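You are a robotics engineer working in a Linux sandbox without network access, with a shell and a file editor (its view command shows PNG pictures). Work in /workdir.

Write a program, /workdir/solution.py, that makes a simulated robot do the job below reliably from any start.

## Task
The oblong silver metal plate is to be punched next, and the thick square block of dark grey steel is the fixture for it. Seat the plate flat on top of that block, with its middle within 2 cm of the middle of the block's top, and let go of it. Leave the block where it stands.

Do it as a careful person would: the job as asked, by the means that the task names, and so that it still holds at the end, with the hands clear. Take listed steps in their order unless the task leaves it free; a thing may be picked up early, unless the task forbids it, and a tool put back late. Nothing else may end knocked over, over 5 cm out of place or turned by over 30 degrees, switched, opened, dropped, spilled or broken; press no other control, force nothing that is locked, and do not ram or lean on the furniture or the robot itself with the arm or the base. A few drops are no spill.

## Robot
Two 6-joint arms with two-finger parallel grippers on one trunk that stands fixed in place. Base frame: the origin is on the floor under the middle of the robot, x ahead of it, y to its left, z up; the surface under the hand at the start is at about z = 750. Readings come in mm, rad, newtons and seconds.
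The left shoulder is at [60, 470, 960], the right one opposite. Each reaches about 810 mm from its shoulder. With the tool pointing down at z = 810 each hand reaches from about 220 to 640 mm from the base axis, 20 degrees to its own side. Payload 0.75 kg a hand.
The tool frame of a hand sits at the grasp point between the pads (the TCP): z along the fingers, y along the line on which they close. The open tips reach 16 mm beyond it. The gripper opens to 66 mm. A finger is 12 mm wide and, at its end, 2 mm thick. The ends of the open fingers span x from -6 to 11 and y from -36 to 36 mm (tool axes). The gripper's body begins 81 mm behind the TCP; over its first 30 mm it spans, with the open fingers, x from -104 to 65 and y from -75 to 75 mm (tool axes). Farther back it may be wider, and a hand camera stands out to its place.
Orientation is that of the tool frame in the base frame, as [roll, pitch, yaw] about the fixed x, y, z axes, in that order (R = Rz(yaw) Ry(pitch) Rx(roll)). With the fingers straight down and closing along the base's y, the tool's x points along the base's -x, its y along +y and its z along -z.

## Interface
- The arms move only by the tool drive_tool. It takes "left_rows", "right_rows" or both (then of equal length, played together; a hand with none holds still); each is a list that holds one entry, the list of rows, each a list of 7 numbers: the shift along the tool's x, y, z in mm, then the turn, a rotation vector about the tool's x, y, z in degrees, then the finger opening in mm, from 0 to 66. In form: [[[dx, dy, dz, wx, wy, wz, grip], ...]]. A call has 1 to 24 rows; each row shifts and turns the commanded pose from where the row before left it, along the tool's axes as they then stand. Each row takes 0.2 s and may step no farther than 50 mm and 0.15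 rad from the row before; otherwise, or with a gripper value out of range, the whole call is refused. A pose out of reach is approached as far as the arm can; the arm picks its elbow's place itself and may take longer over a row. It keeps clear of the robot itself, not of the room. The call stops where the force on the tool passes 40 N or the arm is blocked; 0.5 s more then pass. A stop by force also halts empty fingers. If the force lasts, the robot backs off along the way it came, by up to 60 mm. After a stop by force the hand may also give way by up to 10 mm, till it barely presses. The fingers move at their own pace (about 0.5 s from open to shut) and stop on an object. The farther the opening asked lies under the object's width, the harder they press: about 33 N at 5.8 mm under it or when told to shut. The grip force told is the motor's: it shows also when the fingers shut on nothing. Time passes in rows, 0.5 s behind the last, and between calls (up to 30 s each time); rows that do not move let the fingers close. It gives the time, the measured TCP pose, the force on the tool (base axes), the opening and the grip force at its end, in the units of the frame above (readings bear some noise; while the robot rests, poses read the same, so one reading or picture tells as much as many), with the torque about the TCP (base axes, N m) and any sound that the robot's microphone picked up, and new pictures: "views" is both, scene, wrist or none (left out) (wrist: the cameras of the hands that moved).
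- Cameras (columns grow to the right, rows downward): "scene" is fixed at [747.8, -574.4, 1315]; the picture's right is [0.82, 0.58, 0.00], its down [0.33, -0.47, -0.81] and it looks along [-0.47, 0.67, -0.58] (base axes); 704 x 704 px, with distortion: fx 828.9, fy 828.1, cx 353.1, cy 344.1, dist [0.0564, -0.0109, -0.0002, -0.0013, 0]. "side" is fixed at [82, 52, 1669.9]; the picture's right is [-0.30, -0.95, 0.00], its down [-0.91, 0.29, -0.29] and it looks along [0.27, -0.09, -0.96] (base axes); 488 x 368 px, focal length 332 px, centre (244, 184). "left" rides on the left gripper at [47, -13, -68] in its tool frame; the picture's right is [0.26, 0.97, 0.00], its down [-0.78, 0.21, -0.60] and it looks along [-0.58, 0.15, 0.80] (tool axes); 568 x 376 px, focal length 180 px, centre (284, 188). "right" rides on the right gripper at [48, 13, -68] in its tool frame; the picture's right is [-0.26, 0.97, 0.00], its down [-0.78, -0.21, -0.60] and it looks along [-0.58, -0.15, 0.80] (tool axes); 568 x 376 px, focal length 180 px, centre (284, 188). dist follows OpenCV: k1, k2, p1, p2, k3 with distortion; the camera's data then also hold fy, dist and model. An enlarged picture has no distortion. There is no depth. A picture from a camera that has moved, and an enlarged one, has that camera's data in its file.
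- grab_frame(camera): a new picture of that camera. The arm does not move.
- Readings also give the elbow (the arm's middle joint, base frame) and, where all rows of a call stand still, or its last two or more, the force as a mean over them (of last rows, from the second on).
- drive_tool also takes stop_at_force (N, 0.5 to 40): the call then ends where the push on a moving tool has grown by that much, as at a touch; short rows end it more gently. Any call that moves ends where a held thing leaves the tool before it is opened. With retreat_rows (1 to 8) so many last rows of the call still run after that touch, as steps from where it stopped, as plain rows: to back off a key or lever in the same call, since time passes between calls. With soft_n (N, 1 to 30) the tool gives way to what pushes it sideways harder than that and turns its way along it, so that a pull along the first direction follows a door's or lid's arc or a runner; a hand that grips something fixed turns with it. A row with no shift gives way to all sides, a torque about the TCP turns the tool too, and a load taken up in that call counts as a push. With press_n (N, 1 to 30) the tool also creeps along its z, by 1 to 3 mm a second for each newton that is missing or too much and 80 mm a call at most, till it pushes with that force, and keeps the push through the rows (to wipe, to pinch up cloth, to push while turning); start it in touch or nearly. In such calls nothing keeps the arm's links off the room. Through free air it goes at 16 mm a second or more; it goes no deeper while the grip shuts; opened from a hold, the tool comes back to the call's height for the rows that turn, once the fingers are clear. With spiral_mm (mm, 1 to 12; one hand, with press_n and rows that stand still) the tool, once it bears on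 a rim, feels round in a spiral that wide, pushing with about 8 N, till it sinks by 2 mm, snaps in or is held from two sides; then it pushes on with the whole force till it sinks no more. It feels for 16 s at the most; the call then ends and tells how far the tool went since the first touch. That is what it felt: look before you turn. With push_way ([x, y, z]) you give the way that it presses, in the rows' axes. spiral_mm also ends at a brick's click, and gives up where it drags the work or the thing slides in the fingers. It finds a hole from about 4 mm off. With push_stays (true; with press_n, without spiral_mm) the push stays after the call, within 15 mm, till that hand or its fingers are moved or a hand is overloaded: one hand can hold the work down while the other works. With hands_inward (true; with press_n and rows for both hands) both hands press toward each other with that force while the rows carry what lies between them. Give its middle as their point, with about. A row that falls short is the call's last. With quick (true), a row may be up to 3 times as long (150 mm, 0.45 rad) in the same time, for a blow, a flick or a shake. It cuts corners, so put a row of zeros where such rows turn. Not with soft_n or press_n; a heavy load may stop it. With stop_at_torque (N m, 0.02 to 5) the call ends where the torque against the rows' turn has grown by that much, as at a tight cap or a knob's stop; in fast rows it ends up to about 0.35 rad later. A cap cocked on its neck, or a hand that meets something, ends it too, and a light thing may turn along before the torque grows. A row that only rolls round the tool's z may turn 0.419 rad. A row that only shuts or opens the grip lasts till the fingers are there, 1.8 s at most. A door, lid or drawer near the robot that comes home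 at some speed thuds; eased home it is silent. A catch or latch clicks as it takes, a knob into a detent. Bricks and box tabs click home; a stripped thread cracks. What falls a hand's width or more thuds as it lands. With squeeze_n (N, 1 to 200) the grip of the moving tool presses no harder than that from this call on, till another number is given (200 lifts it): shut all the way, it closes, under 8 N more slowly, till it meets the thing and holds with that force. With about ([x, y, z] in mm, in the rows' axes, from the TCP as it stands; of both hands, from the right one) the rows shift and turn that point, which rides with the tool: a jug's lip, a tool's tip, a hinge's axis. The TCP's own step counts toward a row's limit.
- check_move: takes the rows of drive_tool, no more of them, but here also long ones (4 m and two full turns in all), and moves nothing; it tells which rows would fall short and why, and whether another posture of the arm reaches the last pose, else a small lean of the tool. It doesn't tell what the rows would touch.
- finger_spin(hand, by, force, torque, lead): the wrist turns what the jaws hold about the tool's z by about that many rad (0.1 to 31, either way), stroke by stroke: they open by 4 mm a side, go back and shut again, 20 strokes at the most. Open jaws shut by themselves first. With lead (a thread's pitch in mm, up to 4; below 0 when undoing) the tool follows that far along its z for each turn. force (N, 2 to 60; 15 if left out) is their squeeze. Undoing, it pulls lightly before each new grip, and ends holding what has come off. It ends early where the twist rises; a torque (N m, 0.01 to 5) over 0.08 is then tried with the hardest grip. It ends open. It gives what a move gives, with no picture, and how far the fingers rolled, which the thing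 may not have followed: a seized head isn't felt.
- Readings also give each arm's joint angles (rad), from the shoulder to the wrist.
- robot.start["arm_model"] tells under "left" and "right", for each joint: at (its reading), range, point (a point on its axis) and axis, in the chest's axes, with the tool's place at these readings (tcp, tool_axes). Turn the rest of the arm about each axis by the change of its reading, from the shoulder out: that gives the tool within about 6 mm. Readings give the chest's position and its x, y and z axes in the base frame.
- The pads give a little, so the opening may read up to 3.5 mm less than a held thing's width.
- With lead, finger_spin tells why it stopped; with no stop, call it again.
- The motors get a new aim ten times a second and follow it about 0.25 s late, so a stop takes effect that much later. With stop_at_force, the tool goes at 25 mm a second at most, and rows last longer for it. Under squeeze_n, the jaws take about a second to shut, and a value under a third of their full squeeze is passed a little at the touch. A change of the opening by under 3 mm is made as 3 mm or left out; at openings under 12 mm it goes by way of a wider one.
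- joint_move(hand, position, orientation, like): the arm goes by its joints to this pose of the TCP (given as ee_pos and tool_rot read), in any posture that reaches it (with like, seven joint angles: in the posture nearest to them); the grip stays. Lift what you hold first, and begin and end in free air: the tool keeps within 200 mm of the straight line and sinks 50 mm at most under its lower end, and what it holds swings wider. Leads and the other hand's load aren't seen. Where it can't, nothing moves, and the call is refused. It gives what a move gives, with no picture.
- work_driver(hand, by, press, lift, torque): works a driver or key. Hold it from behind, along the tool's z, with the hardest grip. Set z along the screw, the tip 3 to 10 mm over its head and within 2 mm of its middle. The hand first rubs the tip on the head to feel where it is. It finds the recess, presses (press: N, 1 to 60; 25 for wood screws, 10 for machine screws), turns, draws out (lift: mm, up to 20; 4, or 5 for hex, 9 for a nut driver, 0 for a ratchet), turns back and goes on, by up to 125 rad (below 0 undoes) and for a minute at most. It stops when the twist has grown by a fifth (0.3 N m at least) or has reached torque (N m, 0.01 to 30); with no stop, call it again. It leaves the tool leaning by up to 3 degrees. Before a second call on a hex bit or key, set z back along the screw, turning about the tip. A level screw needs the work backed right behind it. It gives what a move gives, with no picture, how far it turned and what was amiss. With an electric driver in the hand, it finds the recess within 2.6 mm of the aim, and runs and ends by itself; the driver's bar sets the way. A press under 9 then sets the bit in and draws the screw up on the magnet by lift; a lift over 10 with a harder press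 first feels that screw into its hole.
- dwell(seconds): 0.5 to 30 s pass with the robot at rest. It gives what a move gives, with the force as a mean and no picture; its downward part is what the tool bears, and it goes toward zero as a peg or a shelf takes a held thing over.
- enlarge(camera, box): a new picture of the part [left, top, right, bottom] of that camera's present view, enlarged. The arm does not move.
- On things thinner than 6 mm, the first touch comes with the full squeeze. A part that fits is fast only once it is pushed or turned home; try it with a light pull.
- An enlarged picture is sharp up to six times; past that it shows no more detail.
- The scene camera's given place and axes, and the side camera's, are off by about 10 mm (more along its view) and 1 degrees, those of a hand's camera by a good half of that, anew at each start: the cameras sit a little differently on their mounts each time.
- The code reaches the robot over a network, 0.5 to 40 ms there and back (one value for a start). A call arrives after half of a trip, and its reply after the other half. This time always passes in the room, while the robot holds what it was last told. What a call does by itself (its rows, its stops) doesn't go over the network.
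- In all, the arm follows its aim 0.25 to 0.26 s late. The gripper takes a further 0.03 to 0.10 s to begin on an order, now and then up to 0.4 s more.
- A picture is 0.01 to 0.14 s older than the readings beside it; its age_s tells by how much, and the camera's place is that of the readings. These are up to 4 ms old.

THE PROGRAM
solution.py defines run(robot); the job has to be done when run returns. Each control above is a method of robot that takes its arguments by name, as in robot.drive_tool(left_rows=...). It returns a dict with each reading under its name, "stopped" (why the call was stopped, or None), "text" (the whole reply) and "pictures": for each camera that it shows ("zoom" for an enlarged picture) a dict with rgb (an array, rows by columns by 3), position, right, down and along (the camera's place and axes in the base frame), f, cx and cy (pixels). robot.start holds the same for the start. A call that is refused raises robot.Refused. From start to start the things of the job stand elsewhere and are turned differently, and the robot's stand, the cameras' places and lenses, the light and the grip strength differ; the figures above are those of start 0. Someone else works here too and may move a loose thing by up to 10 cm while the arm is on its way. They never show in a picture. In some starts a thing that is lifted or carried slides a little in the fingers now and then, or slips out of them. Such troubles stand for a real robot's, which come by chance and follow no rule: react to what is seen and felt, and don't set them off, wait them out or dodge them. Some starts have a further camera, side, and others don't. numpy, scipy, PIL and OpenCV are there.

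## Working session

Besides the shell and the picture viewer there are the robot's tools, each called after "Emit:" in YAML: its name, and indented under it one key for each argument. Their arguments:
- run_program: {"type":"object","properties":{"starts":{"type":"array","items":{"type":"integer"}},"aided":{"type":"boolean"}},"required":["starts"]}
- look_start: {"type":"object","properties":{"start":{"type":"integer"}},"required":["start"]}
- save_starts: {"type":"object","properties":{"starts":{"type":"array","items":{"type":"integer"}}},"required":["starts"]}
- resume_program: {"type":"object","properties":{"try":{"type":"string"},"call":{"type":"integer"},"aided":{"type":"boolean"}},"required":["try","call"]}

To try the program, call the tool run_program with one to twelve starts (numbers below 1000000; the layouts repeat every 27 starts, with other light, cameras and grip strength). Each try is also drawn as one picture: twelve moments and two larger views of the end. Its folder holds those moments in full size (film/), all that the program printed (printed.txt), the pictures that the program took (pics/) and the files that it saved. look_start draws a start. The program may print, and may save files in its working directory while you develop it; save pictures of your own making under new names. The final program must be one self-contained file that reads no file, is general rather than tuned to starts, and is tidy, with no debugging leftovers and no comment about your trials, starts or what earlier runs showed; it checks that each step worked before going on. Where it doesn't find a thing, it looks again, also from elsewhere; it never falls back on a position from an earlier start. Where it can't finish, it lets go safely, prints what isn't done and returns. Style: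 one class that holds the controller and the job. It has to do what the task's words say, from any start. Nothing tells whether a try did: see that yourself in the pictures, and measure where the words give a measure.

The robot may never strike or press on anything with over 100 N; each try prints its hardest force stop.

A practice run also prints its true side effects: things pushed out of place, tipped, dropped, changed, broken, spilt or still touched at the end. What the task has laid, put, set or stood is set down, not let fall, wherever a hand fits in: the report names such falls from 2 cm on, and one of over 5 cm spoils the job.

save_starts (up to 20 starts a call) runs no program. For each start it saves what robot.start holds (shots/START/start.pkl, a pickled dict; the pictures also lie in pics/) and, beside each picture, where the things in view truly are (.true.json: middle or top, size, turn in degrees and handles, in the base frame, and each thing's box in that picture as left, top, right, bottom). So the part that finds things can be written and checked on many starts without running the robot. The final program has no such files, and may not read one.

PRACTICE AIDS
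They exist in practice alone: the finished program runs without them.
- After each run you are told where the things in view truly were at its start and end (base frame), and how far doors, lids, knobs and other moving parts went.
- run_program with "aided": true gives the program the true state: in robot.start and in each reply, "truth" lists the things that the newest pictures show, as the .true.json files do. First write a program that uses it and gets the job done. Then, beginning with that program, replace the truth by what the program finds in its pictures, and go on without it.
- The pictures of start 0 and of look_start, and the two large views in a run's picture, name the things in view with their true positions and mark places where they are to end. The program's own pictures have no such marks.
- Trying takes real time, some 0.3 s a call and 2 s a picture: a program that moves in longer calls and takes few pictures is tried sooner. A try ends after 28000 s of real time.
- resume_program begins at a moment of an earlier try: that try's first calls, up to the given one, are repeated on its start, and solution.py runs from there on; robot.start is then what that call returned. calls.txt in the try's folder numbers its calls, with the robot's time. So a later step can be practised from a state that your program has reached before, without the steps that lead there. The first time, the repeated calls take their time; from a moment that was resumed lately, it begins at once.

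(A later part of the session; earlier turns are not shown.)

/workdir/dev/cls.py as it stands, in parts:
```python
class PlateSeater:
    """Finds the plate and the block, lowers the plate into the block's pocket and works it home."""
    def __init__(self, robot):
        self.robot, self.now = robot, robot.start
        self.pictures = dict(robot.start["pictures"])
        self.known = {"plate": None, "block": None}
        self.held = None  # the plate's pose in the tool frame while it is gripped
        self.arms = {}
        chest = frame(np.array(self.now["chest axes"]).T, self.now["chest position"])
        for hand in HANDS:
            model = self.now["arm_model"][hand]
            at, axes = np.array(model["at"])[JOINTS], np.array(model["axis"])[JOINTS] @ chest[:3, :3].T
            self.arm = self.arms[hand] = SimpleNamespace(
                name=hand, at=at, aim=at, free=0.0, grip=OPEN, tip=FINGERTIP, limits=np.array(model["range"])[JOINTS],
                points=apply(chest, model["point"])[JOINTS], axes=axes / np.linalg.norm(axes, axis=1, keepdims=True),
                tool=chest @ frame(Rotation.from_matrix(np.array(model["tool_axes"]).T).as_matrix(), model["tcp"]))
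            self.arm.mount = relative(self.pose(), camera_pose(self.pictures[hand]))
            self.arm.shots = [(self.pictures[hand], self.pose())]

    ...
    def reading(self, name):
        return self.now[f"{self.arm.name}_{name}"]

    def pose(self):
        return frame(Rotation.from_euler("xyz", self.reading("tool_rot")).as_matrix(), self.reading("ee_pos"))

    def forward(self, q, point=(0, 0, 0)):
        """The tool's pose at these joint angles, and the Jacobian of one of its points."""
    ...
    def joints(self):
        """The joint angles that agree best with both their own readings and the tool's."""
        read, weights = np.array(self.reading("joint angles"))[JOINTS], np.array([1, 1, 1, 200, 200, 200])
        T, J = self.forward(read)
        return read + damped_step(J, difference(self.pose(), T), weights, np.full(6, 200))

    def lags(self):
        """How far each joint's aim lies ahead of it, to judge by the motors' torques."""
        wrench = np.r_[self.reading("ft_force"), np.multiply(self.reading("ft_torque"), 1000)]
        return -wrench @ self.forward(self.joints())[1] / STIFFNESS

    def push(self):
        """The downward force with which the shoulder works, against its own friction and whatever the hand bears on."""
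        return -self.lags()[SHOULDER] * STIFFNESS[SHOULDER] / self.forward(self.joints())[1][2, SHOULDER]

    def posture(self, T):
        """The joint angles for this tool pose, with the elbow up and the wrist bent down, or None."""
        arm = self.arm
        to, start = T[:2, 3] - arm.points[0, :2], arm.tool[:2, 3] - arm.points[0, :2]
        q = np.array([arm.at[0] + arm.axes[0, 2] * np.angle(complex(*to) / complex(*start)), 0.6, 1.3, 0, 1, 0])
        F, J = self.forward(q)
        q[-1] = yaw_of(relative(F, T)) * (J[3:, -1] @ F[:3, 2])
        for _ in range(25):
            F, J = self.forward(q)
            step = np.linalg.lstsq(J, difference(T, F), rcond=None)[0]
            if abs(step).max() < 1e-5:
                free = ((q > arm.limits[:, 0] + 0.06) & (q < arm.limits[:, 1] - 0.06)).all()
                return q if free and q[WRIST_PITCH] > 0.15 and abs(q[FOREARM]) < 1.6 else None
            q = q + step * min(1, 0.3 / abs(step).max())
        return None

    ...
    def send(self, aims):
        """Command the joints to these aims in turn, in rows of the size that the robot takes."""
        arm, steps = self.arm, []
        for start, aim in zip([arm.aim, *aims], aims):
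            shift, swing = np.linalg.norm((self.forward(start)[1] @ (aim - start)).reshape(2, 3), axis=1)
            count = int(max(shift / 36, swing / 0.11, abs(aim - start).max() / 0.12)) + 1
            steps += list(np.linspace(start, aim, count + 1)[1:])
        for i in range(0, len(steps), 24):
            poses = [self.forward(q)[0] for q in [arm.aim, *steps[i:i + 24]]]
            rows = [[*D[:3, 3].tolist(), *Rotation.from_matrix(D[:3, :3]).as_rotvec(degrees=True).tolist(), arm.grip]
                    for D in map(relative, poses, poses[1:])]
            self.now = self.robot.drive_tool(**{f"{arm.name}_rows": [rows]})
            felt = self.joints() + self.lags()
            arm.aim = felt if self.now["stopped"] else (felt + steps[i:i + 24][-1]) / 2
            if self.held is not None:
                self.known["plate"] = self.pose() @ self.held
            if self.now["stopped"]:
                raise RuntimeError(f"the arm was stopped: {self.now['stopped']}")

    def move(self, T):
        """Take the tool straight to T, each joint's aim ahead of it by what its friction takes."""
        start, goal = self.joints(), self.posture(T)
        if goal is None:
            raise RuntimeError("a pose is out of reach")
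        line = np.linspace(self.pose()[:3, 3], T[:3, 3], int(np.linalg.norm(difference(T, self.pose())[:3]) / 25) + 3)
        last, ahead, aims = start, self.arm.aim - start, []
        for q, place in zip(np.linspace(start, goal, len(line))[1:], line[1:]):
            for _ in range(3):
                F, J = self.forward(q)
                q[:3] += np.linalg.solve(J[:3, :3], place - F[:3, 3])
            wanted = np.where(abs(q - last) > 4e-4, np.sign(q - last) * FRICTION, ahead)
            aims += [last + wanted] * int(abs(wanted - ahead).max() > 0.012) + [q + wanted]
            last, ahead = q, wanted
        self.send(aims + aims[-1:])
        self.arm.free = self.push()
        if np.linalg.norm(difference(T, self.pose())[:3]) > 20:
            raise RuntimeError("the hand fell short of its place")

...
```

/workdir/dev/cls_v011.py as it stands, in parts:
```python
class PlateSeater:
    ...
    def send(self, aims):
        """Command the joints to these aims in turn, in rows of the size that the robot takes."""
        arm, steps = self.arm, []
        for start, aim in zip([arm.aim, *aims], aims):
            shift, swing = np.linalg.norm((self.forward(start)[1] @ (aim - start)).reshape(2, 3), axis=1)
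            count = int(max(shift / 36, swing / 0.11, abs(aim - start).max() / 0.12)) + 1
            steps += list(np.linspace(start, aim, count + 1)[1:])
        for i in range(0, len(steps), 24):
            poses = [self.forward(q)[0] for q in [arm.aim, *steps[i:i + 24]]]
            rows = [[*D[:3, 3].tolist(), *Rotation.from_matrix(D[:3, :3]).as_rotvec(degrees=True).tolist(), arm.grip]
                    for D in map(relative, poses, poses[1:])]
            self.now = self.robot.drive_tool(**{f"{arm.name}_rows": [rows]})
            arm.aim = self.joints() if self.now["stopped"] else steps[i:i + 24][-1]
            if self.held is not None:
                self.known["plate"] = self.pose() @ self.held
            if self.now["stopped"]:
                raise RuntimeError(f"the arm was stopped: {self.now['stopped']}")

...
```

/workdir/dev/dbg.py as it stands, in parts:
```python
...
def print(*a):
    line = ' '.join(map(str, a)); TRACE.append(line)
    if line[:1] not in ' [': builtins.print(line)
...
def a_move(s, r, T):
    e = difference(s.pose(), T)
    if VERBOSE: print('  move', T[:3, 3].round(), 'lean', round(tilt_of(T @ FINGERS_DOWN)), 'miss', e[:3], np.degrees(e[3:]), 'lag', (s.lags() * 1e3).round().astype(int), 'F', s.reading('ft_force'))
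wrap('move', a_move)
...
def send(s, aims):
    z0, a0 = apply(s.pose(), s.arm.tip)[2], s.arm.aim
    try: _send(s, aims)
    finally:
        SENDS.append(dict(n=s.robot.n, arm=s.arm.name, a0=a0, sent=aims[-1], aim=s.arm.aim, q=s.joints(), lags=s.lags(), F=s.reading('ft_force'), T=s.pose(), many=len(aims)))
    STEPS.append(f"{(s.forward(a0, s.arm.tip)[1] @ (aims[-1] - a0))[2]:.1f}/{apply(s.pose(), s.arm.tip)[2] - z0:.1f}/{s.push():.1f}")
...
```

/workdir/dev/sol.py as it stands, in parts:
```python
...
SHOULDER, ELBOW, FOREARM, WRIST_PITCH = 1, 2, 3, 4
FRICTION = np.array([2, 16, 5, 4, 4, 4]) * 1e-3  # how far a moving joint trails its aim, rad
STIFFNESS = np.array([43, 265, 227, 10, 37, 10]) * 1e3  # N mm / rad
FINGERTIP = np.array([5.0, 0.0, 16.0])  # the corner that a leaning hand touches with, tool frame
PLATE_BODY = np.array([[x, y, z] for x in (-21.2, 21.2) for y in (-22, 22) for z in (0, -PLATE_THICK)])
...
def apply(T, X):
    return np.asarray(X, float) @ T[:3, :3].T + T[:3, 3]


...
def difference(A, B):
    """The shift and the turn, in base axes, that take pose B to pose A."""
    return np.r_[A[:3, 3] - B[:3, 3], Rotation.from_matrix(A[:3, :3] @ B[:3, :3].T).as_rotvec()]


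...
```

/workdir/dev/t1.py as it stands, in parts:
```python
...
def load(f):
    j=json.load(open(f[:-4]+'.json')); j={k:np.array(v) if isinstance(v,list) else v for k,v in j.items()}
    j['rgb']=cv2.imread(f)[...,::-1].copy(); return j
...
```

Emit:
run_program:
  starts: [17,8,1]
  aided: true

```text
start 17: the program ran to its end; ended at 179 s after 107 calls; force stops 0; side effects: none; picture: runs/012_start17/film.png
truly, at the start (base frame, mm): oblong blank backup plate middle [482.0, 343.0, 753.0], turned -172.0 degrees; punching block seat top [252.0, 151.0, 767.0], turned 34.0 degrees; steel punching block middle [252.0, 151.0, 760.0], turned -56.0 degrees; red display wedge middle [338.0, 289.0, 759.0], turned -135.0 degrees; cased miner fan middle [436.0, 499.0, 784.0], turned to 0.0 degrees (shut 0.0, open 360.0); cased miner middle [426.0, 479.0, 772.0], turned -120.0 degrees; laminated guide board middle [161.0, 557.0, 752.0], turned -135.0 degrees; grey node computer middle [244.0, 657.0, 772.0], turned -137.0 degrees; black computer lid middle [380.0, 635.0, 774.0], turned -135.0 degrees; black mini computer middle [380.0, 635.0, 762.0], turned -135.0 degrees; clear usb dongle middle [484.0, 305.0, 755.0], turned 114.0 degrees; black touchscreen wallet middle [497.0, 233.0, 756.0], turned -124.0 degrees; signer select button middle [529.0, 403.0, 769.0], slid to -0.0 (shut 0.0, open 0.0); bare miner board fan middle [473.0, 597.0, 779.0], turned to 0.0 degrees (shut 0.0, open 360.0); bare miner board middle [459.0, 582.0, 769.0], turned -122.0 degrees; orange opening pick middle [481.0, 264.0, 751.0], turned -139.0 degrees
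truly, at the end (base frame, mm): oblong blank backup plate middle [531.0, 344.0, 753.0], turned -173.0 degrees; punching block seat top [252.0, 151.0, 767.0], turned 34.0 degrees; cased miner fan middle [436.0, 499.0, 784.0], turned to 0.0 degrees (shut 0.0, open 360.0); cased miner middle [426.0, 479.0, 772.0], turned -120.0 degrees; signer select button middle [529.0, 403.0, 769.0], slid to -0.0 (shut 0.0, open 0.0); bare miner board middle [459.0, 582.0, 769.0], turned -122.0 degrees; blue signer board middle [545.0, 420.0, 759.0], turned -136.0 degrees; black computer lid middle [380.0, 635.0, 774.0], turned -135.0 degrees; black mini computer middle [380.0, 635.0, 762.0], turned -135.0 degrees; clear usb dongle middle [484.0, 304.0, 755.0], turned 111.0 degrees; stamped washer middle [580.0, 472.0, 752.0], turned -115.0 degrees; red display wedge middle [338.0, 289.0, 759.0], turned -135.0 degrees; plain washer middle [577.0, 382.0, 752.0], turned -135.0 degrees; spray bottle trigger middle [706.0, -409.0, 975.0], turned to -0.0 degrees (shut 0.0, open 20.0); wallet on key middle [599.0, 347.0, 766.0], slid to -0.0 (shut 0.0, open 1.0); orange opening pick middle [481.0, 264.0, 751.0], turned -139.0 degrees
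truly, parts that move: cased miner fan turns from 0 (shut) to 360 (open) degrees: 0 at the start, 0 to 0 on the way, 0 at the end; signer select button slides from 0 (shut) to 0 (open) mm: -0 at the start, -0 to -0 on the way, -0 at the end; bare miner board fan turns from 0 (shut) to 360 (open) degrees: 0 at the start, 0 to 0 on the way, 0 at the end; spray bottle trigger turns from 0 (shut) to 20 (open) degrees: -0 at the start, -0 to -0 on the way, -0 at the end; wallet on key slides from 0 (shut) to 1 (open) mm: -0 at the start, -0 to -0 on the way, -0 at the end; wallet f key slides from 0 (shut) to 1 (open) mm: -0 at the start, -0 to -0 on the way, -0 at the end; wallet ok key slides from 0 (shut) to 1 (open) mm: -0 at the start, -0 to -0 on the way, -0 at the end; wallet d key slides from 0 (shut) to 1 (open) mm: -0 at the start, -0 to -0 on the way, -0 at the end
Setback: the hand fell short of its place.
Setback: the fingers did not close on the plate.
Setback: the hand fell short of its place.
Setback: the hand fell short of its place.
Setback: the hand fell short of its place.
Setback: the hand fell short of its place.
Setback: the hand fell short of its place.
Setback: the hand fell short of its place.
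Setback: the hand fell short of its place.
Setback: the hand fell short of its place.
Setback: the hand fell short of its place.
Setback: the hand fell short of its place.
Not done: the plate is not seated flat in the block.
calls 107 time 179.4

start 8: the program ran to its end; ended at 90 s after 54 calls; force stops 0; side effects: none; picture: runs/012_start8/film.png
truly, at the start (base frame, mm): oblong blank backup plate middle [583.0, -48.0, 753.0], turned 143.0 degrees; punching block seat top [244.0, 152.0, 767.0], turned -117.0 degrees; steel punching block middle [244.0, 152.0, 760.0], turned 153.0 degrees; red display wedge middle [444.0, 15.0, 759.0], turned 180.0 degrees; black touchscreen wallet middle [516.0, -137.0, 756.0], turned -169.0 degrees; orange opening pick middle [527.0, -104.0, 751.0], turned 176.0 degrees; round power plug middle [509.0, -235.0, 755.0], turned 90.0 degrees; laminated guide board middle [507.0, 330.0, 752.0], turned 180.0 degrees; clear usb dongle middle [558.0, -77.0, 755.0], turned 68.0 degrees; handwritten note card middle [595.0, -129.0, 751.0], turned -176.0 degrees; grey node computer middle [637.0, 342.0, 772.0], turned 178.0 degrees; cased miner fan middle [661.0, 94.0, 784.0], turned to 0.0 degrees (shut 0.0, open 360.0); cased miner middle [640.0, 88.0, 772.0], turned -165.0 degrees; round power lead middle [622.0, -281.0, 753.0]; wallet on key middle [669.0, -129.0, 766.0], slid to -0.0 (shut 0.0, open 1.0); wallet ok key middle [670.0, -139.0, 766.0], slid to -0.0 (shut 0.0, open 1.0)
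truly, at the end (base frame, mm): oblong blank backup plate middle [583.0, -48.0, 753.0], turned 143.0 degrees; punching block seat top [244.0, 152.0, 767.0], turned -117.0 degrees; chip card reader middle [500.0, -516.0, 771.0], turned 180.0 degrees; white charging plug middle [511.0, -435.0, 754.0], turned 90.0 degrees; rubber stamp middle [460.0, -630.0, 790.0], turned -90.0 degrees; laminated guide board middle [507.0, 330.0, 752.0], turned 180.0 degrees; automatic centre punch middle [533.0, 595.0, 758.0], turned 180.0 degrees; teal chip card middle [620.0, -530.0, 753.0], turned 180.0 degrees; blue card tray middle [620.0, -530.0, 756.0], turned 180.0 degrees; white charging lead middle [622.0, -390.0, 753.0]; round power plug middle [509.0, -235.0, 755.0], turned 90.0 degrees; grey plate tray middle [640.0, 535.0, 757.0], turned 180.0 degrees; grey node computer middle [637.0, 342.0, 772.0], turned 178.0 degrees; round power lead middle [622.0, -281.0, 753.0]; voucher card middle [615.0, -660.0, 751.0], turned 180.0 degrees; ink pad middle [463.0, -765.0, 759.0], turned -90.0 degrees
truly, parts that move: cased miner fan turns from 0 (shut) to 360 (open) degrees: 0 at the start, 0 to 0 on the way, 0 at the end; wallet on key slides from 0 (shut) to 1 (open) mm: -0 at the start, -0 to -0 on the way, -0 at the end; wallet ok key slides from 0 (shut) to 1 (open) mm: -0 at the start, -0 to -0 on the way, -0 at the end; wallet down key slides from 0 (shut) to 1 (open) mm: -0 at the start, -0 to -0 on the way, -0 at the end; wallet f key slides from 0 (shut) to 1 (open) mm: -0 at the start, -0 to -0 on the way, -0 at the end; wallet delete key slides from 0 (shut) to 1 (open) mm: -0 at the start, -0 to -0 on the way, -0 at the end; wallet up key slides from 0 (shut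) to 1 (open) mm: -0 at the start, -0 to -0 on the way, -0 at the end; wallet e key slides from 0 (shut) to 1 (open) mm: -0 at the start, -0 to -0 on the way, -0 at the end
Setback: the hand fell short of its place.
Setback: the hand fell short of its place.
Setback: the hand fell short of its place.
Setback: the hand fell short of its place.
Setback: the hand fell short of its place.
Setback: the hand fell short of its place.
Setback: the hand fell short of its place.
Setback: the hand fell short of its place.
Setback: the hand fell short of its place.
Setback: the hand fell short of its place.
Setback: the hand fell short of its place.
Setback: the hand fell short of its place.
Not done: the plate is not seated flat in the block.
calls 54 time 90.5

start 1: the program ran to its end; ended at 174 s after 109 calls; force stops 0; side effects: none; picture: runs/012_start1/film.png
truly, at the start (base frame, mm): oblong blank backup plate middle [583.0, -148.0, 753.0], turned 143.0 degrees; punching block seat top [272.0, -141.0, 767.0], turned 39.0 degrees; steel punching block middle [272.0, -141.0, 760.0], turned -51.0 degrees; red display wedge middle [444.0, -85.0, 759.0], turned 180.0 degrees; round power plug middle [509.0, -335.0, 755.0], turned 90.0 degrees; white charging plug middle [511.0, -535.0, 754.0], turned 90.0 degrees; black touchscreen wallet middle [516.0, -237.0, 756.0], turned -169.0 degrees; round power lead middle [622.0, -381.0, 753.0]; white charging lead middle [622.0, -490.0, 753.0]; orange opening pick middle [527.0, -204.0, 751.0], turned 176.0 degrees; chip card reader middle [500.0, -616.0, 771.0], turned 180.0 degrees; handwritten note card middle [595.0, -229.0, 751.0], turned -176.0 degrees; clear usb dongle middle [558.0, -177.0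, 755.0], turned 68.0 degrees; cased miner reset button middle [606.0, -50.0, 778.0], slid to -0.0 (shut 0.0, open 1.0); wallet down key middle [670.0, -250.0, 766.0], slid to -0.0 (shut 0.0, open 1.0); laminated guide board middle [507.0, 230.0, 752.0], turned 180.0 degrees
truly, at the end (base frame, mm): oblong blank backup plate middle [583.0, -148.0, 753.0], turned 143.0 degrees; punching block seat top [272.0, -141.0, 767.0], turned 39.0 degrees; automatic centre punch middle [533.0, 495.0, 758.0], turned 180.0 degrees; white charging plug middle [511.0, -535.0, 754.0], turned 90.0 degrees; chip card reader middle [500.0, -616.0, 771.0], turned 180.0 degrees; round power plug middle [509.0, -335.0, 755.0], turned 90.0 degrees; microfibre cloth middle [316.0, 669.0, 753.0], its own corners [[145.0, 833.0, 753.0], [154.0, 509.0, 754.0], [477.0, 512.0, 754.0], [468.0, 835.0, 755.0]], 100% lying open; spare washer middle [609.0, 566.0, 754.0], turned -146.0 degrees; white charging lead middle [622.0, -490.0, 753.0]; grey plate tray middle [640.0, 435.0, 757.0], turned 180.0 degrees; round power lead middle [622.0, -381.0, 753.0]; yellow washer tray middle [640.0, 550.0, 757.0], turned 180.0 degrees; rubber stamp middle [460.0, -730.0, 790.0], turned -90.0 degrees; spare washer middle [640.0, 566.0, 754.0], turned -163.0 degrees; laminated guide board middle [507.0, 230.0, 752.0], turned 180.0 degrees; black touchscreen wallet middle [516.0, -237.0, 756.0], turned -169.0 degrees
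truly, parts that move: cased miner reset button slides from 0 (shut) to 1 (open) mm: -0 at the start, -0 to -0 on the way, -0 at the end; wallet down key slides from 0 (shut) to 1 (open) mm: -0 at the start, -0 to -0 on the way, -0 at the end; signer select button slides from 0 (shut) to 0 (open) mm: -0 at the start, -0 to -0 on the way, -0 at the end; wallet on key slides from 0 (shut) to 1 (open) mm: -0 at the start, -0 to -0 on the way, -0 at the end; wallet ok key slides from 0 (shut) to 1 (open) mm: -0 at the start, -0 to -0 on the way, -0 at the end; wallet f key slides from 0 (shut) to 1 (open) mm: -0 at the start, -0 to -0 on the way, -0 at the end; wallet delete key slides from 0 (shut) to 1 (open) mm: -0 at the start, -0 to -0 on the way, -0 at the end; wallet up key slides from 0 (shut) to 1 (open) mm: -0 at the start, -0 to -0 on the way, -0 at the end
Setback: the hand fell short of its place.
Setback: the hand fell short of its place.
Setback: the hand fell short of its place.
Setback: the hand fell short of its place.
Setback: the hand fell short of its place.
Setback: the hand fell short of its place.
Setback: the hand fell short of its place.
Setback: the hand fell short of its place.
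Setback: the hand fell short of its place.
Setback: the hand fell short of its place.
Setback: the hand fell short of its place.
Setback: the hand fell short of its place.
Not done: the plate is not seated flat in the block.
calls 109 time 173.9
```

```bash
cd /workdir; cut -c1-220 runs/012_start8/trace.txt | head -14; cut -c1-220 runs/012_start17/trace.txt | head -30; python3 - <<'E'
import pickle,numpy as np
np.set_printoptions(precision=1,suppress=True,linewidth=200)
for r in ('8','17'):
  for s in pickle.load(open(f'runs/012_start{r}/sends.pkl','rb'))[:9]:
    print(s['n'],s['arm'],'sent-q',(s['sent']-s['q'])*1e3,'lags',s['lags']*1e3,s['F'],s['q'].round(2))
E
```

```text
[0 0s] == locate plate right
  see#2 scene plate P [578.8 -49.7 746.6] [144.3  -0.   -0.2] TRUE [583.0, -48.0, 753.0] 143.0 0 B [244.0, 152.0] 153.0
[2 0s] == locate block right
  see#4 scene block B [236.4 142.5 768.3] [64.6  0.  -0.1] TRUE [583.0, -48.0, 753.0] 143.0 0 B [244.0, 152.0] 153.0
  move [ 395.  470. 1001.] lean 0 miss [ 0.3  0.4 -3.2] [-0.7  0.3 -0.1] lag [-11   7   9 -20  -3  -3] F [1.5, -1.5, 6.7]
[5 9s] == inspect block right
  move [216.  98. 886.] lean 25 miss [-0.6 -4.  -5.1] [-0.9 -0.3  0. ] lag [  19   -4  -24  -16 -102  -13] F [-3.9, -18.5, 1.3]
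  see#8 right block B [244.4 143.8 762.6] [64.4  0.2 -0.5] TRUE [583.0, -48.0, 753.0] 143.0 0 B [244.0, 152.0] 153.0
[8 12s] == inspect plate right
Setback: the hand fell short of its place.
[9 18s] == locate plate right
  see#11 scene plate P [578.7 -49.7 746.5] [144.2  -0.1  -0.2] TRUE [583.0, -48.0, 753.0] 143.0 0 B [244.0, 152.0] 153.0
[11 18s] == inspect block right
Setback: the hand fell short of its place.
[0 0s] == locate plate right
  see#2 scene plate P [497.6 348.2 756.7] [-172.2    0.9    0.2] TRUE [482.0, 343.0, 753.0] -172.0 0 B [252.0, 151.0] -56.0
[2 0s] == locate block right
  see#4 scene block B [269.6 158.  773.8] [33.7 -0.7 -0.7] TRUE [482.0, 343.0, 753.0] -172.0 0 B [252.0, 151.0] -56.0
  move [ 395. -470. 1001.] lean 0 miss [-2.6 -0.3 -2. ] [ 1.3  0.1 -0.1] lag [  2  -9 -14  -2 -10  -3] F [-3.4, -0.2, -8.7]
[6 11s] == inspect block left
  move [260. 172. 895.] lean 10 miss [ 2.3  2.4 -3.1] [ 0.9  0.2 -0. ] lag [  7  -3 -19  -1 -73  -8] F [-6.0, 9.9, 1.3]
  see#9 left block B [257.9 157.2 765.4] [29.8 -1.7 -1.2] TRUE [482.0, 343.0, 753.0] -172.0 0 B [252.0, 151.0] -56.0
[9 15s] == inspect plate left
  move [481. 346. 880.] lean 10 miss [ -9.7  10.6 -10.6] [2.4 2.4 0.2] lag [  6  -3 -21 -27 -68  -2] F [-13.8, 4.5, 0.1]
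  see#12 left plate P [480.4 351.4 751.4] [-175.7    0.7   -2.2] TRUE [482.0, 343.0, 753.0] -172.0 0 B [252.0, 151.0] -56.0
  fingers [ 6.8  4.8 -0.2] 0.56 singles [6.8 4.8 0.6] 0.41 [ 7.   4.6 -1. ] 0.69 [ 6.8  4.6 -0.4] 0.61
[12 19s] == pick left
  grip 56 56.1 0.1
Setback: the hand fell short of its place.
[15 28s] == inspect block left
  move [249. 164. 896.] lean 10 miss [1.5 2.  0.6] [0.6 0.7 0.7] lag [ 15 -10 -10  21 -20  -3] F [1.3, 1.3, -6.0]
  see#18 left block B [259.4 156.3 766.9] [29.9 -1.9 -0.6] TRUE [482.0, 343.0, 753.0] -172.0 0 B [252.0, 151.0] -56.0
[18 32s] == inspect plate left
  move [471. 346. 881.] lean 10 miss [-1.5  2.3 -3.7] [0.5 0.8 0.6] lag [  0  -4 -23 -22 -70  -1] F [-14.7, 4.5, -0.8]
  see#21 left plate P [481.1 351.7 751.3] [-175.7    0.7   -2.2] TRUE [482.0, 343.0, 753.0] -172.0 0 B [252.0, 151.0] -56.0
  fingers [ 6.8  4.6 -0.6] 0.65 singles [ 7.   4.6 -1. ] 0.69 [ 6.8  4.6 -0.4] 0.61 [ 6.8  4.6 -1.2] 0.72 [6.6 4.6 0. ] 0.59
[21 36s] == pick left
  grip 56 56.1 0.0
  move [473. 376. 855.] lean 18 miss [-13.4   5.9  -7.1] [0.5 3.8 0.9] lag [-12   3  -1 -11  -6   0] F [-3.2, -0.9, 1.8]
  see#24 left plate P [482.  345.3 748.2] [-175.9    0.9   -1.2] TRUE [482.0, 343.0, 753.0] -172.0 0 B [252.0, 151.0] -56.0
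  move [476. 357. 809.] lean 19 miss [-9.2  1.8 -7.6] [-0.1  2.1  0.5] lag [ -1   3  -6  28 -38   7] F [-4.8, 1.8, 4.6]
  see#26 left plate P [482.8 343.5 749.2] [-176.2    0.9   -1. ] TRUE [482.0, 343.0, 753.0] -172.0 0 B [252.0, 151.0] -56.0
  move [478. 341. 778.] lean 19 miss [-13.5  -0.   -5.6] [ 0.5  2.4 -0.9] lag [ -3   3 -14  47 -65   3] F [-10.5, 3.4, 7.5]
  see#28 left plate P [485.9 340.9 750. ] [-176.7    0.9   -0.8] TRUE [484.0, 342.0, 753.0] -172.0 0 B [252.0, 151.0] -56.0
5 left sent-q [  6.6   8.7   2.3 -12.1   0.5   9.1] lags [-11.3   6.8   8.6 -20.5  -2.7  -2.5] [1.5, -1.5, 6.7] [-0.  -0.1  1.8  0.   1.4 -0. ]
6 right sent-q [ -0.4  15.1 -18.1   8.2  -5.2 -10.1] lags [  18.8   -4.3  -23.6  -16.4 -102.3  -12.7] [-3.9, -18.5, 1.3] [ 1.3  0.6  1.3 -0.1  0.8  0.3]
9 right sent-q [  6.7  24.8 -31.2  61.4 -41.8 -48.2] lags [-29.   -2.1 -22.4   9.9 -99.7   5.7] [-16.9, -10.1, 3.0] [ 0.6  0.7  1.3  0.2  0.8 -0.5]
12 right sent-q [ -6.8  24.1 -39.6 -51.3 -57.6  34.7] lags [   4.    -5.6  -26.1  -19.6 -106.7   -2.9] [-5.0, -20.0, 0.7] [ 1.3  0.6  1.3 -0.1  0.9  0.2]
15 right sent-q [ -3.9 -20.5 -21.9 -38.8 -87.9  15.6] lags [-1.1 -4.   2.   7.6 12.3  4.2] [1.2, 5.0, -2.0] [ 1.3  0.6  1.3 -0.1  0.9  0.3]
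18 right sent-q [ -4.7 -18.2 -18.1 -19.9 -39.7  11.7] lags [ -5.7 -13.4 -12.8 -26.6 -32.6  -3.9] [-1.1, -2.2, -5.1] [ 1.3  0.6  1.3 -0.1  0.8  0.3]
21 right sent-q [  1.3  20.1 -33.9   2.6 -25.3  -7.4] lags [-28.7  -2.1 -20.1  13.2 -88.9   4.3] [-15.0, -9.1, 2.6] [ 0.6  0.7  1.3  0.3  0.7 -0.5]
24 right sent-q [-11.7   7.9 -25.1   0.6 -55.2   4.1] lags [  1.3   4.5  -4.8  -8.8 -36.7 -11.6] [-5.5, -4.4, 3.9] [ 0.6  0.7  1.3  0.3  0.7 -0.5]
25 right sent-q [ -8.1  19.9 -26.4   9.3 -38.1 -18.6] lags [ -7.5  15.2  14.1 -28.2  20.7   5.4] [3.0, 2.7, 6.5] [ 0.6  0.7  1.4  0.4  0.6 -0.6]
6 right sent-q [ 12.2 -10.5 -17.8 -23.1   0.6  13. ] lags [  2.5  -9.2 -13.8  -2.2  -9.5  -3.3] [-3.4, -0.2, -8.7] [-0.  -0.1  1.9  0.   1.4 -0. ]
7 left sent-q [  8.3   4.7   0.2   5.7 -13.7  -0.6] lags [  7.   -2.9 -18.9  -0.5 -72.9  -7.7] [-6.0, 9.9, 1.3] [ 1.   0.1  2.1 -0.   0.8 -0. ]
10 left sent-q [  1.4   5.1 -25.   29.4 -20.7 -10.9] lags [  5.9  -3.4 -21.1 -27.2 -67.6  -2.2] [-13.8, 4.5, 0.1] [ 0.3  0.3  1.8 -0.1  0.9  0.5]
13 left sent-q [  4.5  -0.5 -19.9   2.  -47.3  -8.8] lags [  1.9  -3.3 -19.8 -29.6 -62.1  -1.4] [-13.1, 3.9, -0.1] [ 0.3  0.3  1.8 -0.1  0.9  0.5]
14 left sent-q [  3.3   3.6 -20.3  22.6 -39.7 -48.3] lags [ -0.2  10.3  12.2 -40.1  11.6   1.9] [4.1, -0.7, 6.3] [ 0.1  0.4  1.9  0.4  1.  -1.6]
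15 left sent-q [  4.3   7.4  -5.9 -12.2 -12.9 -16.1] lags [-1.2  4.8  2.8 -7.6 -0.2  0.5] [-0.5, -0.1, 3.0] [ 0.1  0.4  1.9  0.4  1.  -1.6]
16 left sent-q [ 10.7 -19.7   4.8  -9.6 -26.2   2.8] lags [ 15.2 -10.  -10.2  20.7 -20.   -2.7] [1.3, 1.3, -6.0] [ 1.   0.1  2.1  0.   0.8 -0. ]
19 left sent-q [-0.2  7.1 -4.   2.  -5.4 -7.4] lags [  0.5  -4.4 -22.9 -22.  -69.9  -1.1] [-14.7, 4.5, -0.8] [ 0.3  0.3  1.8 -0.1  0.9  0.5]
22 left sent-q [  1.4  -2.3  -8.4 -10.5 -38.9  -4.4] lags [  5.6  -2.4 -12.2  -3.6 -37.   -1.3] [-7.7, 2.9, -0.5] [ 0.3  0.3  1.8 -0.1  0.9  0.5]
```

```bash
cd /workdir; ls dev runs/010_start0 runs/011_start1 runs/005_start0; grep -l "ft_torque" dev/*.py; head -c 600 runs/011_start1/calls.txt; python3 - <<'E'
import pickle,numpy as np
exec(open('dev/sol.py').read()+open('dev/cls.py').read())
np.set_printoptions(precision=2,suppress=True,linewidth=200)
class R: pass
for st in (8,17):
  r=R(); r.start=pickle.load(open(f'shots/{st}/start.pkl','rb')); c=PlateSeater(r)
  for s in pickle.load(open(f'runs/012_start{st}/sends.pkl','rb'))[:6]:
    c.arm=c.arms[s['arm']]; J=c.forward(s['q'])[1]
    w=-np.linalg.solve(J.T,s['lags']*STIFFNESS)
    print(s['n'],'F',w[:3],'T',w[3:]/1000,'Jv F',-w[:3]@J[:3]/1000,'Jw T',-w[3:]@J[3:]/1000)
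E
```

```text
dev:
base.py
cls.py
cls_v011.py
ctl.py
dbg.py
e1.py
e2.py
e3.py
e4.py
e5.py
e6.py
head.py
kin.py
list.py
m1.png
m2.png
meas.py
meas2.py
mm.py
mont.py
platecases.pkl
showlog.py
sol.py
sol_half.py
sol_v011.py
t1.py
t10.py
t11.py
t12.py
t13.py
t14.py
t15.py
t2.py
t20.py
t21.py
t22.py
t23.py
t24.py
t3.py
t4.py
t5.py
t6.py
t7.py
t8.py
t9.py
vis.py

runs/005_start0:
calls.txt
film
film.png
pics
printed.txt
solution.py

runs/010_start0:
calls.txt
film
film.png
log.pkl
pics
printed.txt
solution.py

runs/011_start1:
calls.txt
film
film.png
log.pkl
pics
printed.txt
solution.py
trace.txt
dev/cls.py
dev/kin.py
1 0.0 s grab_frame
2 1.2 s enlarge
3 1.3 s grab_frame
4 3.8 s enlarge
5 9.5 s drive_tool
6 13.7 s drive_tool
7 13.7 s grab_frame
8 13.8 s enlarge
9 17.9 s drive_tool
10 17.9 s grab_frame
11 18.0 s enlarge
12 18.0 s enlarge
13 21.1 s drive_tool
14 22.6 s drive_tool
15 22.6 s enlarge
16 24.1 s drive_tool
17 24.1 s enlarge
18 24.9 s drive_tool
19 25.6 s drive_tool
20 26.3 s drive_tool
21 27.0 s drive_tool
22 27.7 s drive_tool
23 28.4 s drive_tool
24 29.1 s drive_tool
25 29.8 s drive_tool
26 30.5 s drive_tool
27 31.2 s drive_tool
28 31.9 s drive_tool
29 33.0 s drive_tool
30 34.1 s drive_tool
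31 345 F [ 1.5 -1.5  6.7] T [0.11 0.39 0.02] Jv F [-0.5   2.19  2.35 -0.31  0.29  0.  ] Jw T [ 0.02 -0.39 -0.39  0.11 -0.39 -0.03]
6 F [ -3.9 -18.5   1.3] T [-0.38  0.19 -0.14] Jv F [ 0.67 -0.73 -4.95 -0.03 -3.36  0.  ] Jw T [ 0.14 -0.41 -0.41 -0.14 -0.42 -0.13]
9 F [-16.9 -10.1   3. ] T [-0.25  0.24  0.08] Jv F [-1.17 -0.22 -4.75 -0.   -3.35  0.  ] Jw T [-0.08 -0.34 -0.34  0.1  -0.34  0.06]
12 F [ -5.  -20.    0.7] T [-0.08  0.16  0.01] Jv F [ 0.18 -1.38 -5.82 -0.07 -3.84  0.  ] Jw T [-0.01 -0.12 -0.12 -0.12 -0.11 -0.03]
15 F [ 1.2  5.  -2. ] T [-0.4   0.01 -0.01] Jv F [-0.06 -0.68  0.84  0.    0.85 -0.  ] Jw T [ 0.01 -0.39 -0.39  0.07 -0.39  0.04]
18 F [-1.1 -2.2 -5.1] T [-0.37  0.18 -0.04] Jv F [-0.29 -3.15 -2.5  -0.17 -0.81  0.  ] Jw T [ 0.04 -0.4  -0.4  -0.1  -0.4  -0.04]
6 F [-3.4 -0.2 -8.7] T [ 0.1  -0.32 -0.04] Jv F [ 0.07 -2.76 -3.44  0.09 -0.67 -0.  ] Jw T [ 0.04  0.32  0.32 -0.11  0.32 -0.03]
7 F [-6.   9.9  1.3] T [0.34 0.31 0.07] Jv F [ 0.23 -0.32 -3.84  0.09 -2.24  0.  ] Jw T [ 0.07 -0.46 -0.46 -0.09 -0.46 -0.08]
10 F [-13.8   4.5   0.1] T [-0.25 -0.3  -0.03] Jv F [ 0.28 -1.27 -5.15 -0.17 -2.88  0.  ] Jw T [-0.03  0.36  0.36 -0.11  0.37 -0.02]
13 F [-13.1   3.9  -0.1] T [-0.24 -0.34 -0.04] Jv F [ 0.12 -1.28 -4.89 -0.21 -2.7   0.  ] Jw T [-0.04  0.4   0.4  -0.08  0.41 -0.01]
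14 F [ 4.1 -0.7  6.3] T [ 0.07  0.25 -0.1 ] Jv F [ 0.09  3.    3.02 -0.5   0.68 -0.  ] Jw T [-0.1  -0.25 -0.25  0.1  -0.26  0.02]
15 F [-0.5 -0.1  3. ] T [ 0.1  -0.13  0.03] Jv F [-0.08  1.14  0.52 -0.14 -0.15 -0.  ] Jw T [0.03 0.12 0.12 0.07 0.15 0.01]
```

```bash
cd /workdir; grep -n -B8 -A12 "ft_torque" dev/kin.py | head -70; for f in dev/t[0-9].py dev/t1[0-5].py; do echo "$f: $(grep -c -E 'lstsq|polyfit' $f) $(sed -n 3p $f | cut -c1-110)"; done; find . -name "*.pkl" -not -path "./shots/*" | head -30
```

```text
35-        p,R=s.pose(h); return s.arm[h].ik(hom(R,p),np.array(s.o[h+'_joint angles'])[J6])
36-    def send(s,h,qs,tag='',**k):
37-        a=s.arm[h]; rows=[]; T=a.fk(s.qc[h])
38-        for q in qs:
39-            T2=a.fk(q); D=np.linalg.inv(T)@T2; T=T2
40-            rows.append([*map(float,D[:3,3]),*map(float,np.degrees(Rot.from_matrix(D[:3,:3]).as_rotvec())),float(s.grip[h])])
41-        s.drive(h,rows,**k); s.qc[h]=np.array(qs[-1])
42-        q=s.q(h); T,J=a.fk(q,True)
43:        tau=J.T@np.r_[np.array(s.o[h+'_ft_force'])/1000,s.o[h+'_ft_torque']]
44-        s.log.append(dict(tag=tag,h=h,qc=s.qc[h].copy(),q=q,tau=tau,o={k:v for k,v in s.o.items() if k not in('pictures','text','truth')}))
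45-        print(tag,'e',(s.qc[h]-q)*1000,'q',q*1000,'tau',tau,s.o['stopped'])
46-    def jmove(s,h,qt,tag='',**k):
47-        a=s.arm[h]; q0=s.qc[h]
48-        for n in range(1,25):
49-            qs=[q0+(qt-q0)*i/n for i in range(n+1)]; Ts=[a.fk(q) for q in qs]
50-            if all(np.linalg.norm(A[:3,3]-B_[:3,3])<45 and Rot.from_matrix(A[:3,:3].T@B_[:3,:3]).magnitude()<0.14 for A,B_ in zip(Ts,Ts[1:])): break
51-        s.send(h,qs[1:],tag,**k)
52-    def pmove(s,h,p,R,tag='',**k):
53-        q=s.arm[h].ik(hom(R,p),s.qc[h]); s.jmove(h,q,tag,**k)
54-    def note(s,pic,name):
55-        s.log.append(dict(tag=name,pic=pic,truth=dict(s.truth)))
dev/t1.py: 0 from scipy.ndimage import gaussian_filter1d
dev/t2.py: 0 for s in range(40):
dev/t3.py: 0 L={}
dev/t4.py: 0     st=pickle.load(open(f'shots/{s+(s==6)}/start.pkl','rb')); line=f'{s:2d}'
dev/t5.py: 0 sys.path.insert(0,'dev')
dev/t6.py: 1 rows=[]
dev/t7.py: 0 sys.path.insert(0,'dev')
dev/t8.py: 0 sys.path.insert(0,'dev')
dev/t9.py: 0 s=Ctl(R); h='right'; print(s.model[h]['range'],s.model['left']['range'],s.model[h]['points'])
dev/t10.py: 0 exec(src.replace("line = shade(pic, uv.reshape(len(edges), -1, 2), 0.5 * step * res).reshape(len(edges), 5, -1
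dev/t11.py: 0 np.set_printoptions(precision=2, suppress=True, linewidth=200)
dev/t12.py: 0 np.set_printoptions(precision=2, suppress=True, linewidth=200)
dev/t13.py: 0 np.set_printoptions(precision=1, suppress=True, linewidth=200)
dev/t14.py: 0 sys.path.insert(0,'dev'); from mont import mont
dev/t15.py: 0 cv2.setNumThreads(1)
./dev/platecases.pkl
./runs/011_start8/log.pkl
./runs/011_start26/log.pkl
./runs/006_start7/log.pkl
./runs/009_start7/log.pkl
./runs/011_start13/log.pkl
./runs/011_start1/log.pkl
./runs/012_start1/sends.pkl
./runs/012_start1/log.pkl
./runs/012_start17/sends.pkl
./runs/012_start17/log.pkl
./runs/011_start17/log.pkl
./runs/012_start8/sends.pkl
./runs/012_start8/log.pkl
./runs/010_start0/log.pkl
./runs/007_start7/log.pkl
./runs/011_start22/log.pkl
```

```bash
cd /workdir; cat > dev/t25.py <<'E'
import pickle,numpy as np
exec(open('dev/sol.py').read()+open('dev/cls.py').read())
np.set_printoptions(precision=2,suppress=True,linewidth=200)
class R: pass
X=[];Y=[];big=[];A=[]
for st in (8,17,1):
  r=R(); r.start=pickle.load(open(f'shots/{st}/start.pkl','rb')); c=PlateSeater(r); last={}
  for s in pickle.load(open(f'runs/012_start{st}/sends.pkl','rb')):
    c.arm=c.arms[s['arm']]; J=c.forward(s['q'])[1]
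    w=-np.linalg.solve(J.T,s['lags']*np.array([43, 265, 227, 10, 37, 10]) * 1e3)
    wrist=apply(np.linalg.inv(c.arm.tool),c.arm.points[4]); Jw=c.forward(s['q'],wrist)[1]
    x=np.stack([-w[:3]@Jw[:3],-w[:3]@(J[:3]-Jw[:3]),-w[3:]@J[3:]],1)/1000
    A.append(x)
    p=last.get(s['arm'])
    if p is not None:
        X.append(x-p[0]); Y.append((s['sent']-s['a0'])-(s['q']-p[1])); big.append(abs(s['q']-p[1]).max())
    last[s['arm']]=(x,s['q'])
print('wrist',wrist)
X,Y,big,A=map(np.array,(X,Y,big,A)); m=big<0.15; print(m.sum(),len(m))
for j in range(6):
    k,res,*_=np.linalg.lstsq(X[m,j],Y[m,j]*1e3,rcond=1e-3)
    print(j,k,'rms',np.std(X[m,j]@k-Y[m,j]*1e3),'of',np.std(Y[m,j]*1e3),'pct F',np.percentile(A[:,j,0],[3,20,50,80,97]),'T',np.percentile(A[:,j,2],[3,20,50,80,97]))
E
python3 dev/t25.py; grep -A1 "free" runs/012_start*/trace.txt | cut -c1-330 | head
```

```text
wrist [  -0.12   -0.04 -199.81]
73 128
0 [2.29 1.81 6.97] rms 2.5894165387611694 of 2.9748145954598324 pct F [-0.59 -0.41 -0.13  0.23  0.55] T [-0.18 -0.06 -0.    0.07  0.14]
1 [ 8.16  2.79 12.  ] rms 14.983079945836222 of 20.17286802363148 pct F [-3.61 -2.12  1.62  2.5   4.28] T [-0.47 -0.39 -0.01  0.37  0.44]
2 [ -8.1    5.2  -14.98] rms 37.79673124070496 of 38.5008697076516 pct F [-2.51 -2.18 -1.24  0.85  2.02] T [-0.47 -0.39 -0.01  0.37  0.44]
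3 [-1105.22     5.11    19.41] rms 5.220134671700713 of 5.562715986609413 pct F [-0. -0. -0.  0.  0.] T [-0.12 -0.08  0.01  0.1   0.13]
4 [-0.    1.02 14.17] rms 20.96244360683894 of 21.393644985787926 pct F [-0. -0.  0.  0.  0.] T [-0.47 -0.4  -0.01  0.37  0.46]
5 [-1098.67 -1589.47   -31.74] rms 6.383677758668124 of 6.634769943065726 pct F [-0. -0. -0.  0.  0.] T [-0.07 -0.03 -0.    0.04  0.09]
runs/012_start17/trace.txt:    free 1.8 steps -1.4/-0.6/4.6 -0.8/-0.4/4.1 -0.8/-0.3/5.7 -0.5/-0.2/5.0 -0.6/-0.2/4.7 -0.5/-0.1/3.6 -0.4/0.0/4.0 -0.5/-0.1/3.7
runs/012_start17/trace.txt-  creep 8 False left [-1.   0.6 -0.7] [-0.2  1.   0.2] F [-14.8, 1.3, 9.5]
runs/012_start17/trace.txt:    free 1.8 steps -1.2/-0.3/7.8
runs/012_start17/trace.txt-  creep 1 True left [-1.   0.1 -9.9] [-0.2  1.   0.2] F [-14.0, 1.0, 13.6]
```

```bash
cd /workdir; python3 - <<'E'
s=open('dev/sol.py').read()
s=s.replace('''FRICTION = np.array([2, 16, 5, 4, 4, 4])''','''FRICTION = np.array([2, 15, 5, 4, 4, 4])''')
s=s.replace('''STIFFNESS = np.array([43, 265, 227, 10, 37, 10]) * 1e3  # N mm / rad
''','''WRIST = (0, 0, -200)  # where the wrist's axes meet, tool frame
''')
open('dev/sol.py','w').write(s)
c=open('dev/cls.py').read()
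def rep(a,b):
    global c
    assert c.count(a)==1,(c.count(a),a)
    c=c.replace(a,b)
def body(start,end,new):
    global c
    a=c.index('    def '+start+'('); b=c.index(end,a+10)
    c=c[:a]+new+c[b:]
body('lags','    def posture(','''    def push(self):
        """The downward force that the shoulder works with, against its own friction and whatever the hand bears on."""
        way = self.forward(self.joints(), WRIST)[1][:3, SHOULDER]
        return way @ self.reading("ft_force") / way[2]

''')
rep('''            felt = self.joints() + self.lags()
            arm.aim = felt if self.now["stopped"] else (felt + steps[i:i + 24][-1]) / 2
''','''            arm.aim = self.joints() if self.now["stopped"] else steps[i:i + 24][-1]
''')
rep('''        self.arm.free = self.push()
        if np.linalg.norm(difference(T, self.pose())[:3]) > 20:
''','''        self.arm.aim, self.arm.free = self.joints() + ahead, np.clip(self.push(), 4.5, 8)
        if np.linalg.norm(difference(T, self.pose())[:3]) > 25:
''')
rep("free=0.0,","free=4.5,")
open('dev/cls.py','w').write(c)
d=open('dev/dbg.py').read()
d=d.replace("lags=s.lags(), ","").replace("'lag', (s.lags() * 1e3).round().astype(int), 'F'","'push', round(s.push(), 1), 'F'")
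open('dev/dbg.py','w').write(d)
E
cat dev/sol.py dev/cls.py dev/dbg.py > solution.py; python3 -c "import solution"; grep -n "lags\|STIFF" solution.py
```

```text
(no output)
```

Emit:
run_program:
  starts: [17,8]
  aided: true

```text
start 17: the program ran to its end; ended at 89 s after 87 calls; force stops 0; side effects: none; picture: runs/013_start17/film.png
truly, at the start (base frame, mm): oblong blank backup plate middle [482.0, 343.0, 753.0], turned -172.0 degrees; punching block seat top [252.0, 151.0, 767.0], turned 34.0 degrees; steel punching block middle [252.0, 151.0, 760.0], turned -56.0 degrees; red display wedge middle [338.0, 289.0, 759.0], turned -135.0 degrees; cased miner fan middle [436.0, 499.0, 784.0], turned to 0.0 degrees (shut 0.0, open 360.0); cased miner middle [426.0, 479.0, 772.0], turned -120.0 degrees; laminated guide board middle [161.0, 557.0, 752.0], turned -135.0 degrees; grey node computer middle [244.0, 657.0, 772.0], turned -137.0 degrees; black computer lid middle [380.0, 635.0, 774.0], turned -135.0 degrees; black mini computer middle [380.0, 635.0, 762.0], turned -135.0 degrees; clear usb dongle middle [484.0, 305.0, 755.0], turned 114.0 degrees; black touchscreen wallet middle [497.0, 233.0, 756.0], turned -124.0 degrees; signer select button middle [529.0, 403.0, 769.0], slid to -0.0 (shut 0.0, open 0.0); bare miner board fan middle [473.0, 597.0, 779.0], turned to 0.0 degrees (shut 0.0, open 360.0); bare miner board middle [459.0, 582.0, 769.0], turned -122.0 degrees; orange opening pick middle [481.0, 264.0, 751.0], turned -139.0 degrees
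truly, at the end (base frame, mm): oblong blank backup plate middle [251.0, 149.0, 770.0], turned -146.0 degrees; punching block seat top [251.0, 149.0, 767.0], turned 34.0 degrees; cased miner fan middle [436.0, 499.0, 784.0], turned to 0.0 degrees (shut 0.0, open 360.0); cased miner middle [426.0, 479.0, 772.0], turned -120.0 degrees; bare miner board fan middle [473.0, 597.0, 779.0], turned to 0.0 degrees (shut 0.0, open 360.0); signer select button middle [529.0, 403.0, 769.0], slid to -0.0 (shut 0.0, open 0.0); bare miner board middle [459.0, 582.0, 769.0], turned -122.0 degrees; blue signer board middle [545.0, 420.0, 759.0], turned -136.0 degrees; black computer lid middle [380.0, 635.0, 774.0], turned -135.0 degrees; water can cap middle [656.0, 584.0, 926.0], turned -114.0 degrees; white chip card middle [540.0, 538.0, 751.0], turned -126.0 degrees; black mini computer middle [380.0, 635.0, 762.0], turned -135.0 degrees; clear usb dongle middle [484.0, 305.0, 755.0], turned 114.0 degrees; stamped washer middle [580.0, 472.0, 752.0], turned -115.0 degrees; red display wedge middle [338.0, 289.0, 759.0], turned -135.0 degrees; plain washer middle [577.0, 382.0, 752.0], turned -135.0 degrees
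truly, parts that move: cased miner fan turns from 0 (shut) to 360 (open) degrees: 0 at the start, 0 to 0 on the way, 0 at the end; signer select button slides from 0 (shut) to 0 (open) mm: -0 at the start, -0 to -0 on the way, -0 at the end; bare miner board fan turns from 0 (shut) to 360 (open) degrees: 0 at the start, 0 to 0 on the way, 0 at the end; spray bottle trigger turns from 0 (shut) to 20 (open) degrees: -0 at the start, -0 to -0 on the way, -0 at the end; wallet on key slides from 0 (shut) to 1 (open) mm: -0 at the start, -0 to -0 on the way, -0 at the end; wallet f key slides from 0 (shut) to 1 (open) mm: -0 at the start, -0 to -0 on the way, -0 at the end; wallet b key slides from 0 (shut) to 1 (open) mm: -0 at the start, -0 to -0 on the way, -0 at the end
The plate is seated in the block.
calls 87 time 89.4

start 8: the program ran to its end; ended at 197 s after 154 calls; force stops 0; side effects: none; picture: runs/013_start8/film.png
truly, at the start (base frame, mm): oblong blank backup plate middle [583.0, -48.0, 753.0], turned 143.0 degrees; punching block seat top [244.0, 152.0, 767.0], turned -117.0 degrees; steel punching block middle [244.0, 152.0, 760.0], turned 153.0 degrees; red display wedge middle [444.0, 15.0, 759.0], turned 180.0 degrees; black touchscreen wallet middle [516.0, -137.0, 756.0], turned -169.0 degrees; orange opening pick middle [527.0, -104.0, 751.0], turned 176.0 degrees; round power plug middle [509.0, -235.0, 755.0], turned 90.0 degrees; laminated guide board middle [507.0, 330.0, 752.0], turned 180.0 degrees; clear usb dongle middle [558.0, -77.0, 755.0], turned 68.0 degrees; handwritten note card middle [595.0, -129.0, 751.0], turned -176.0 degrees; grey node computer middle [637.0, 342.0, 772.0], turned 178.0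 degrees; cased miner fan middle [661.0, 94.0, 784.0], turned to 0.0 degrees (shut 0.0, open 360.0); cased miner middle [640.0, 88.0, 772.0], turned -165.0 degrees; round power lead middle [622.0, -281.0, 753.0]; wallet on key middle [669.0, -129.0, 766.0], slid to -0.0 (shut 0.0, open 1.0); wallet ok key middle [670.0, -139.0, 766.0], slid to -0.0 (shut 0.0, open 1.0)
truly, at the end (base frame, mm): oblong blank backup plate middle [247.0, -32.0, 752.0], turned -172.0 degrees; punching block seat top [244.0, 152.0, 767.0], turned -117.0 degrees; chip card reader middle [500.0, -516.0, 771.0], turned 180.0 degrees; white charging plug middle [511.0, -435.0, 754.0], turned 90.0 degrees; rubber stamp middle [460.0, -630.0, 790.0], turned -90.0 degrees; laminated guide board middle [507.0, 330.0, 752.0], turned 180.0 degrees; automatic centre punch middle [533.0, 595.0, 758.0], turned 180.0 degrees; teal chip card middle [620.0, -530.0, 753.0], turned 180.0 degrees; blue card tray middle [620.0, -530.0, 756.0], turned 180.0 degrees; white charging lead middle [622.0, -390.0, 753.0]; round power plug middle [509.0, -235.0, 755.0], turned 90.0 degrees; grey plate tray middle [640.0, 535.0, 757.0], turned 180.0 degrees; grey node computer middle [637.0, 342.0, 772.0], turned 178.0 degrees; voucher card middle [615.0, -660.0, 751.0], turned 180.0 degrees; round power lead middle [622.0, -281.0, 753.0]; ink pad middle [463.0, -765.0, 759.0], turned -90.0 degrees
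truly, parts that move: cased miner fan turns from 0 (shut) to 360 (open) degrees: 0 at the start, 0 to 0 on the way, 0 at the end; wallet on key slides from 0 (shut) to 1 (open) mm: -0 at the start, -0 to -0 on the way, -0 at the end; wallet ok key slides from 0 (shut) to 1 (open) mm: -0 at the start, -0 to -0 on the way, -0 at the end; wallet down key slides from 0 (shut) to 1 (open) mm: -0 at the start, -0 to -0 on the way, -0 at the end; wallet f key slides from 0 (shut) to 1 (open) mm: -0 at the start, -0 to -0 on the way, -0 at the end; wallet delete key slides from 0 (shut) to 1 (open) mm: -0 at the start, -0 to -0 on the way, -0 at the end; wallet up key slides from 0 (shut) to 1 (open) mm: -0 at the start, -0 to -0 on the way, -0 at the end; wallet e key slides from 0 (shut) to 1 (open) mm: -0 at the start, -0 to -0 on the way, -0 at the end
Setback: the plate is not seen where it was.
Setback: a pose is out of reach.
Setback: a pose is out of reach.
Setback: a pose is out of reach.
Setback: a pose is out of reach.
Setback: a pose is out of reach.
Setback: a pose is out of reach.
Setback: a pose is out of reach.
Setback: a pose is out of reach.
Setback: a pose is out of reach.
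Setback: a pose is out of reach.
Not done: the plate is not seated flat in the block.
calls 154 time 197.4
```

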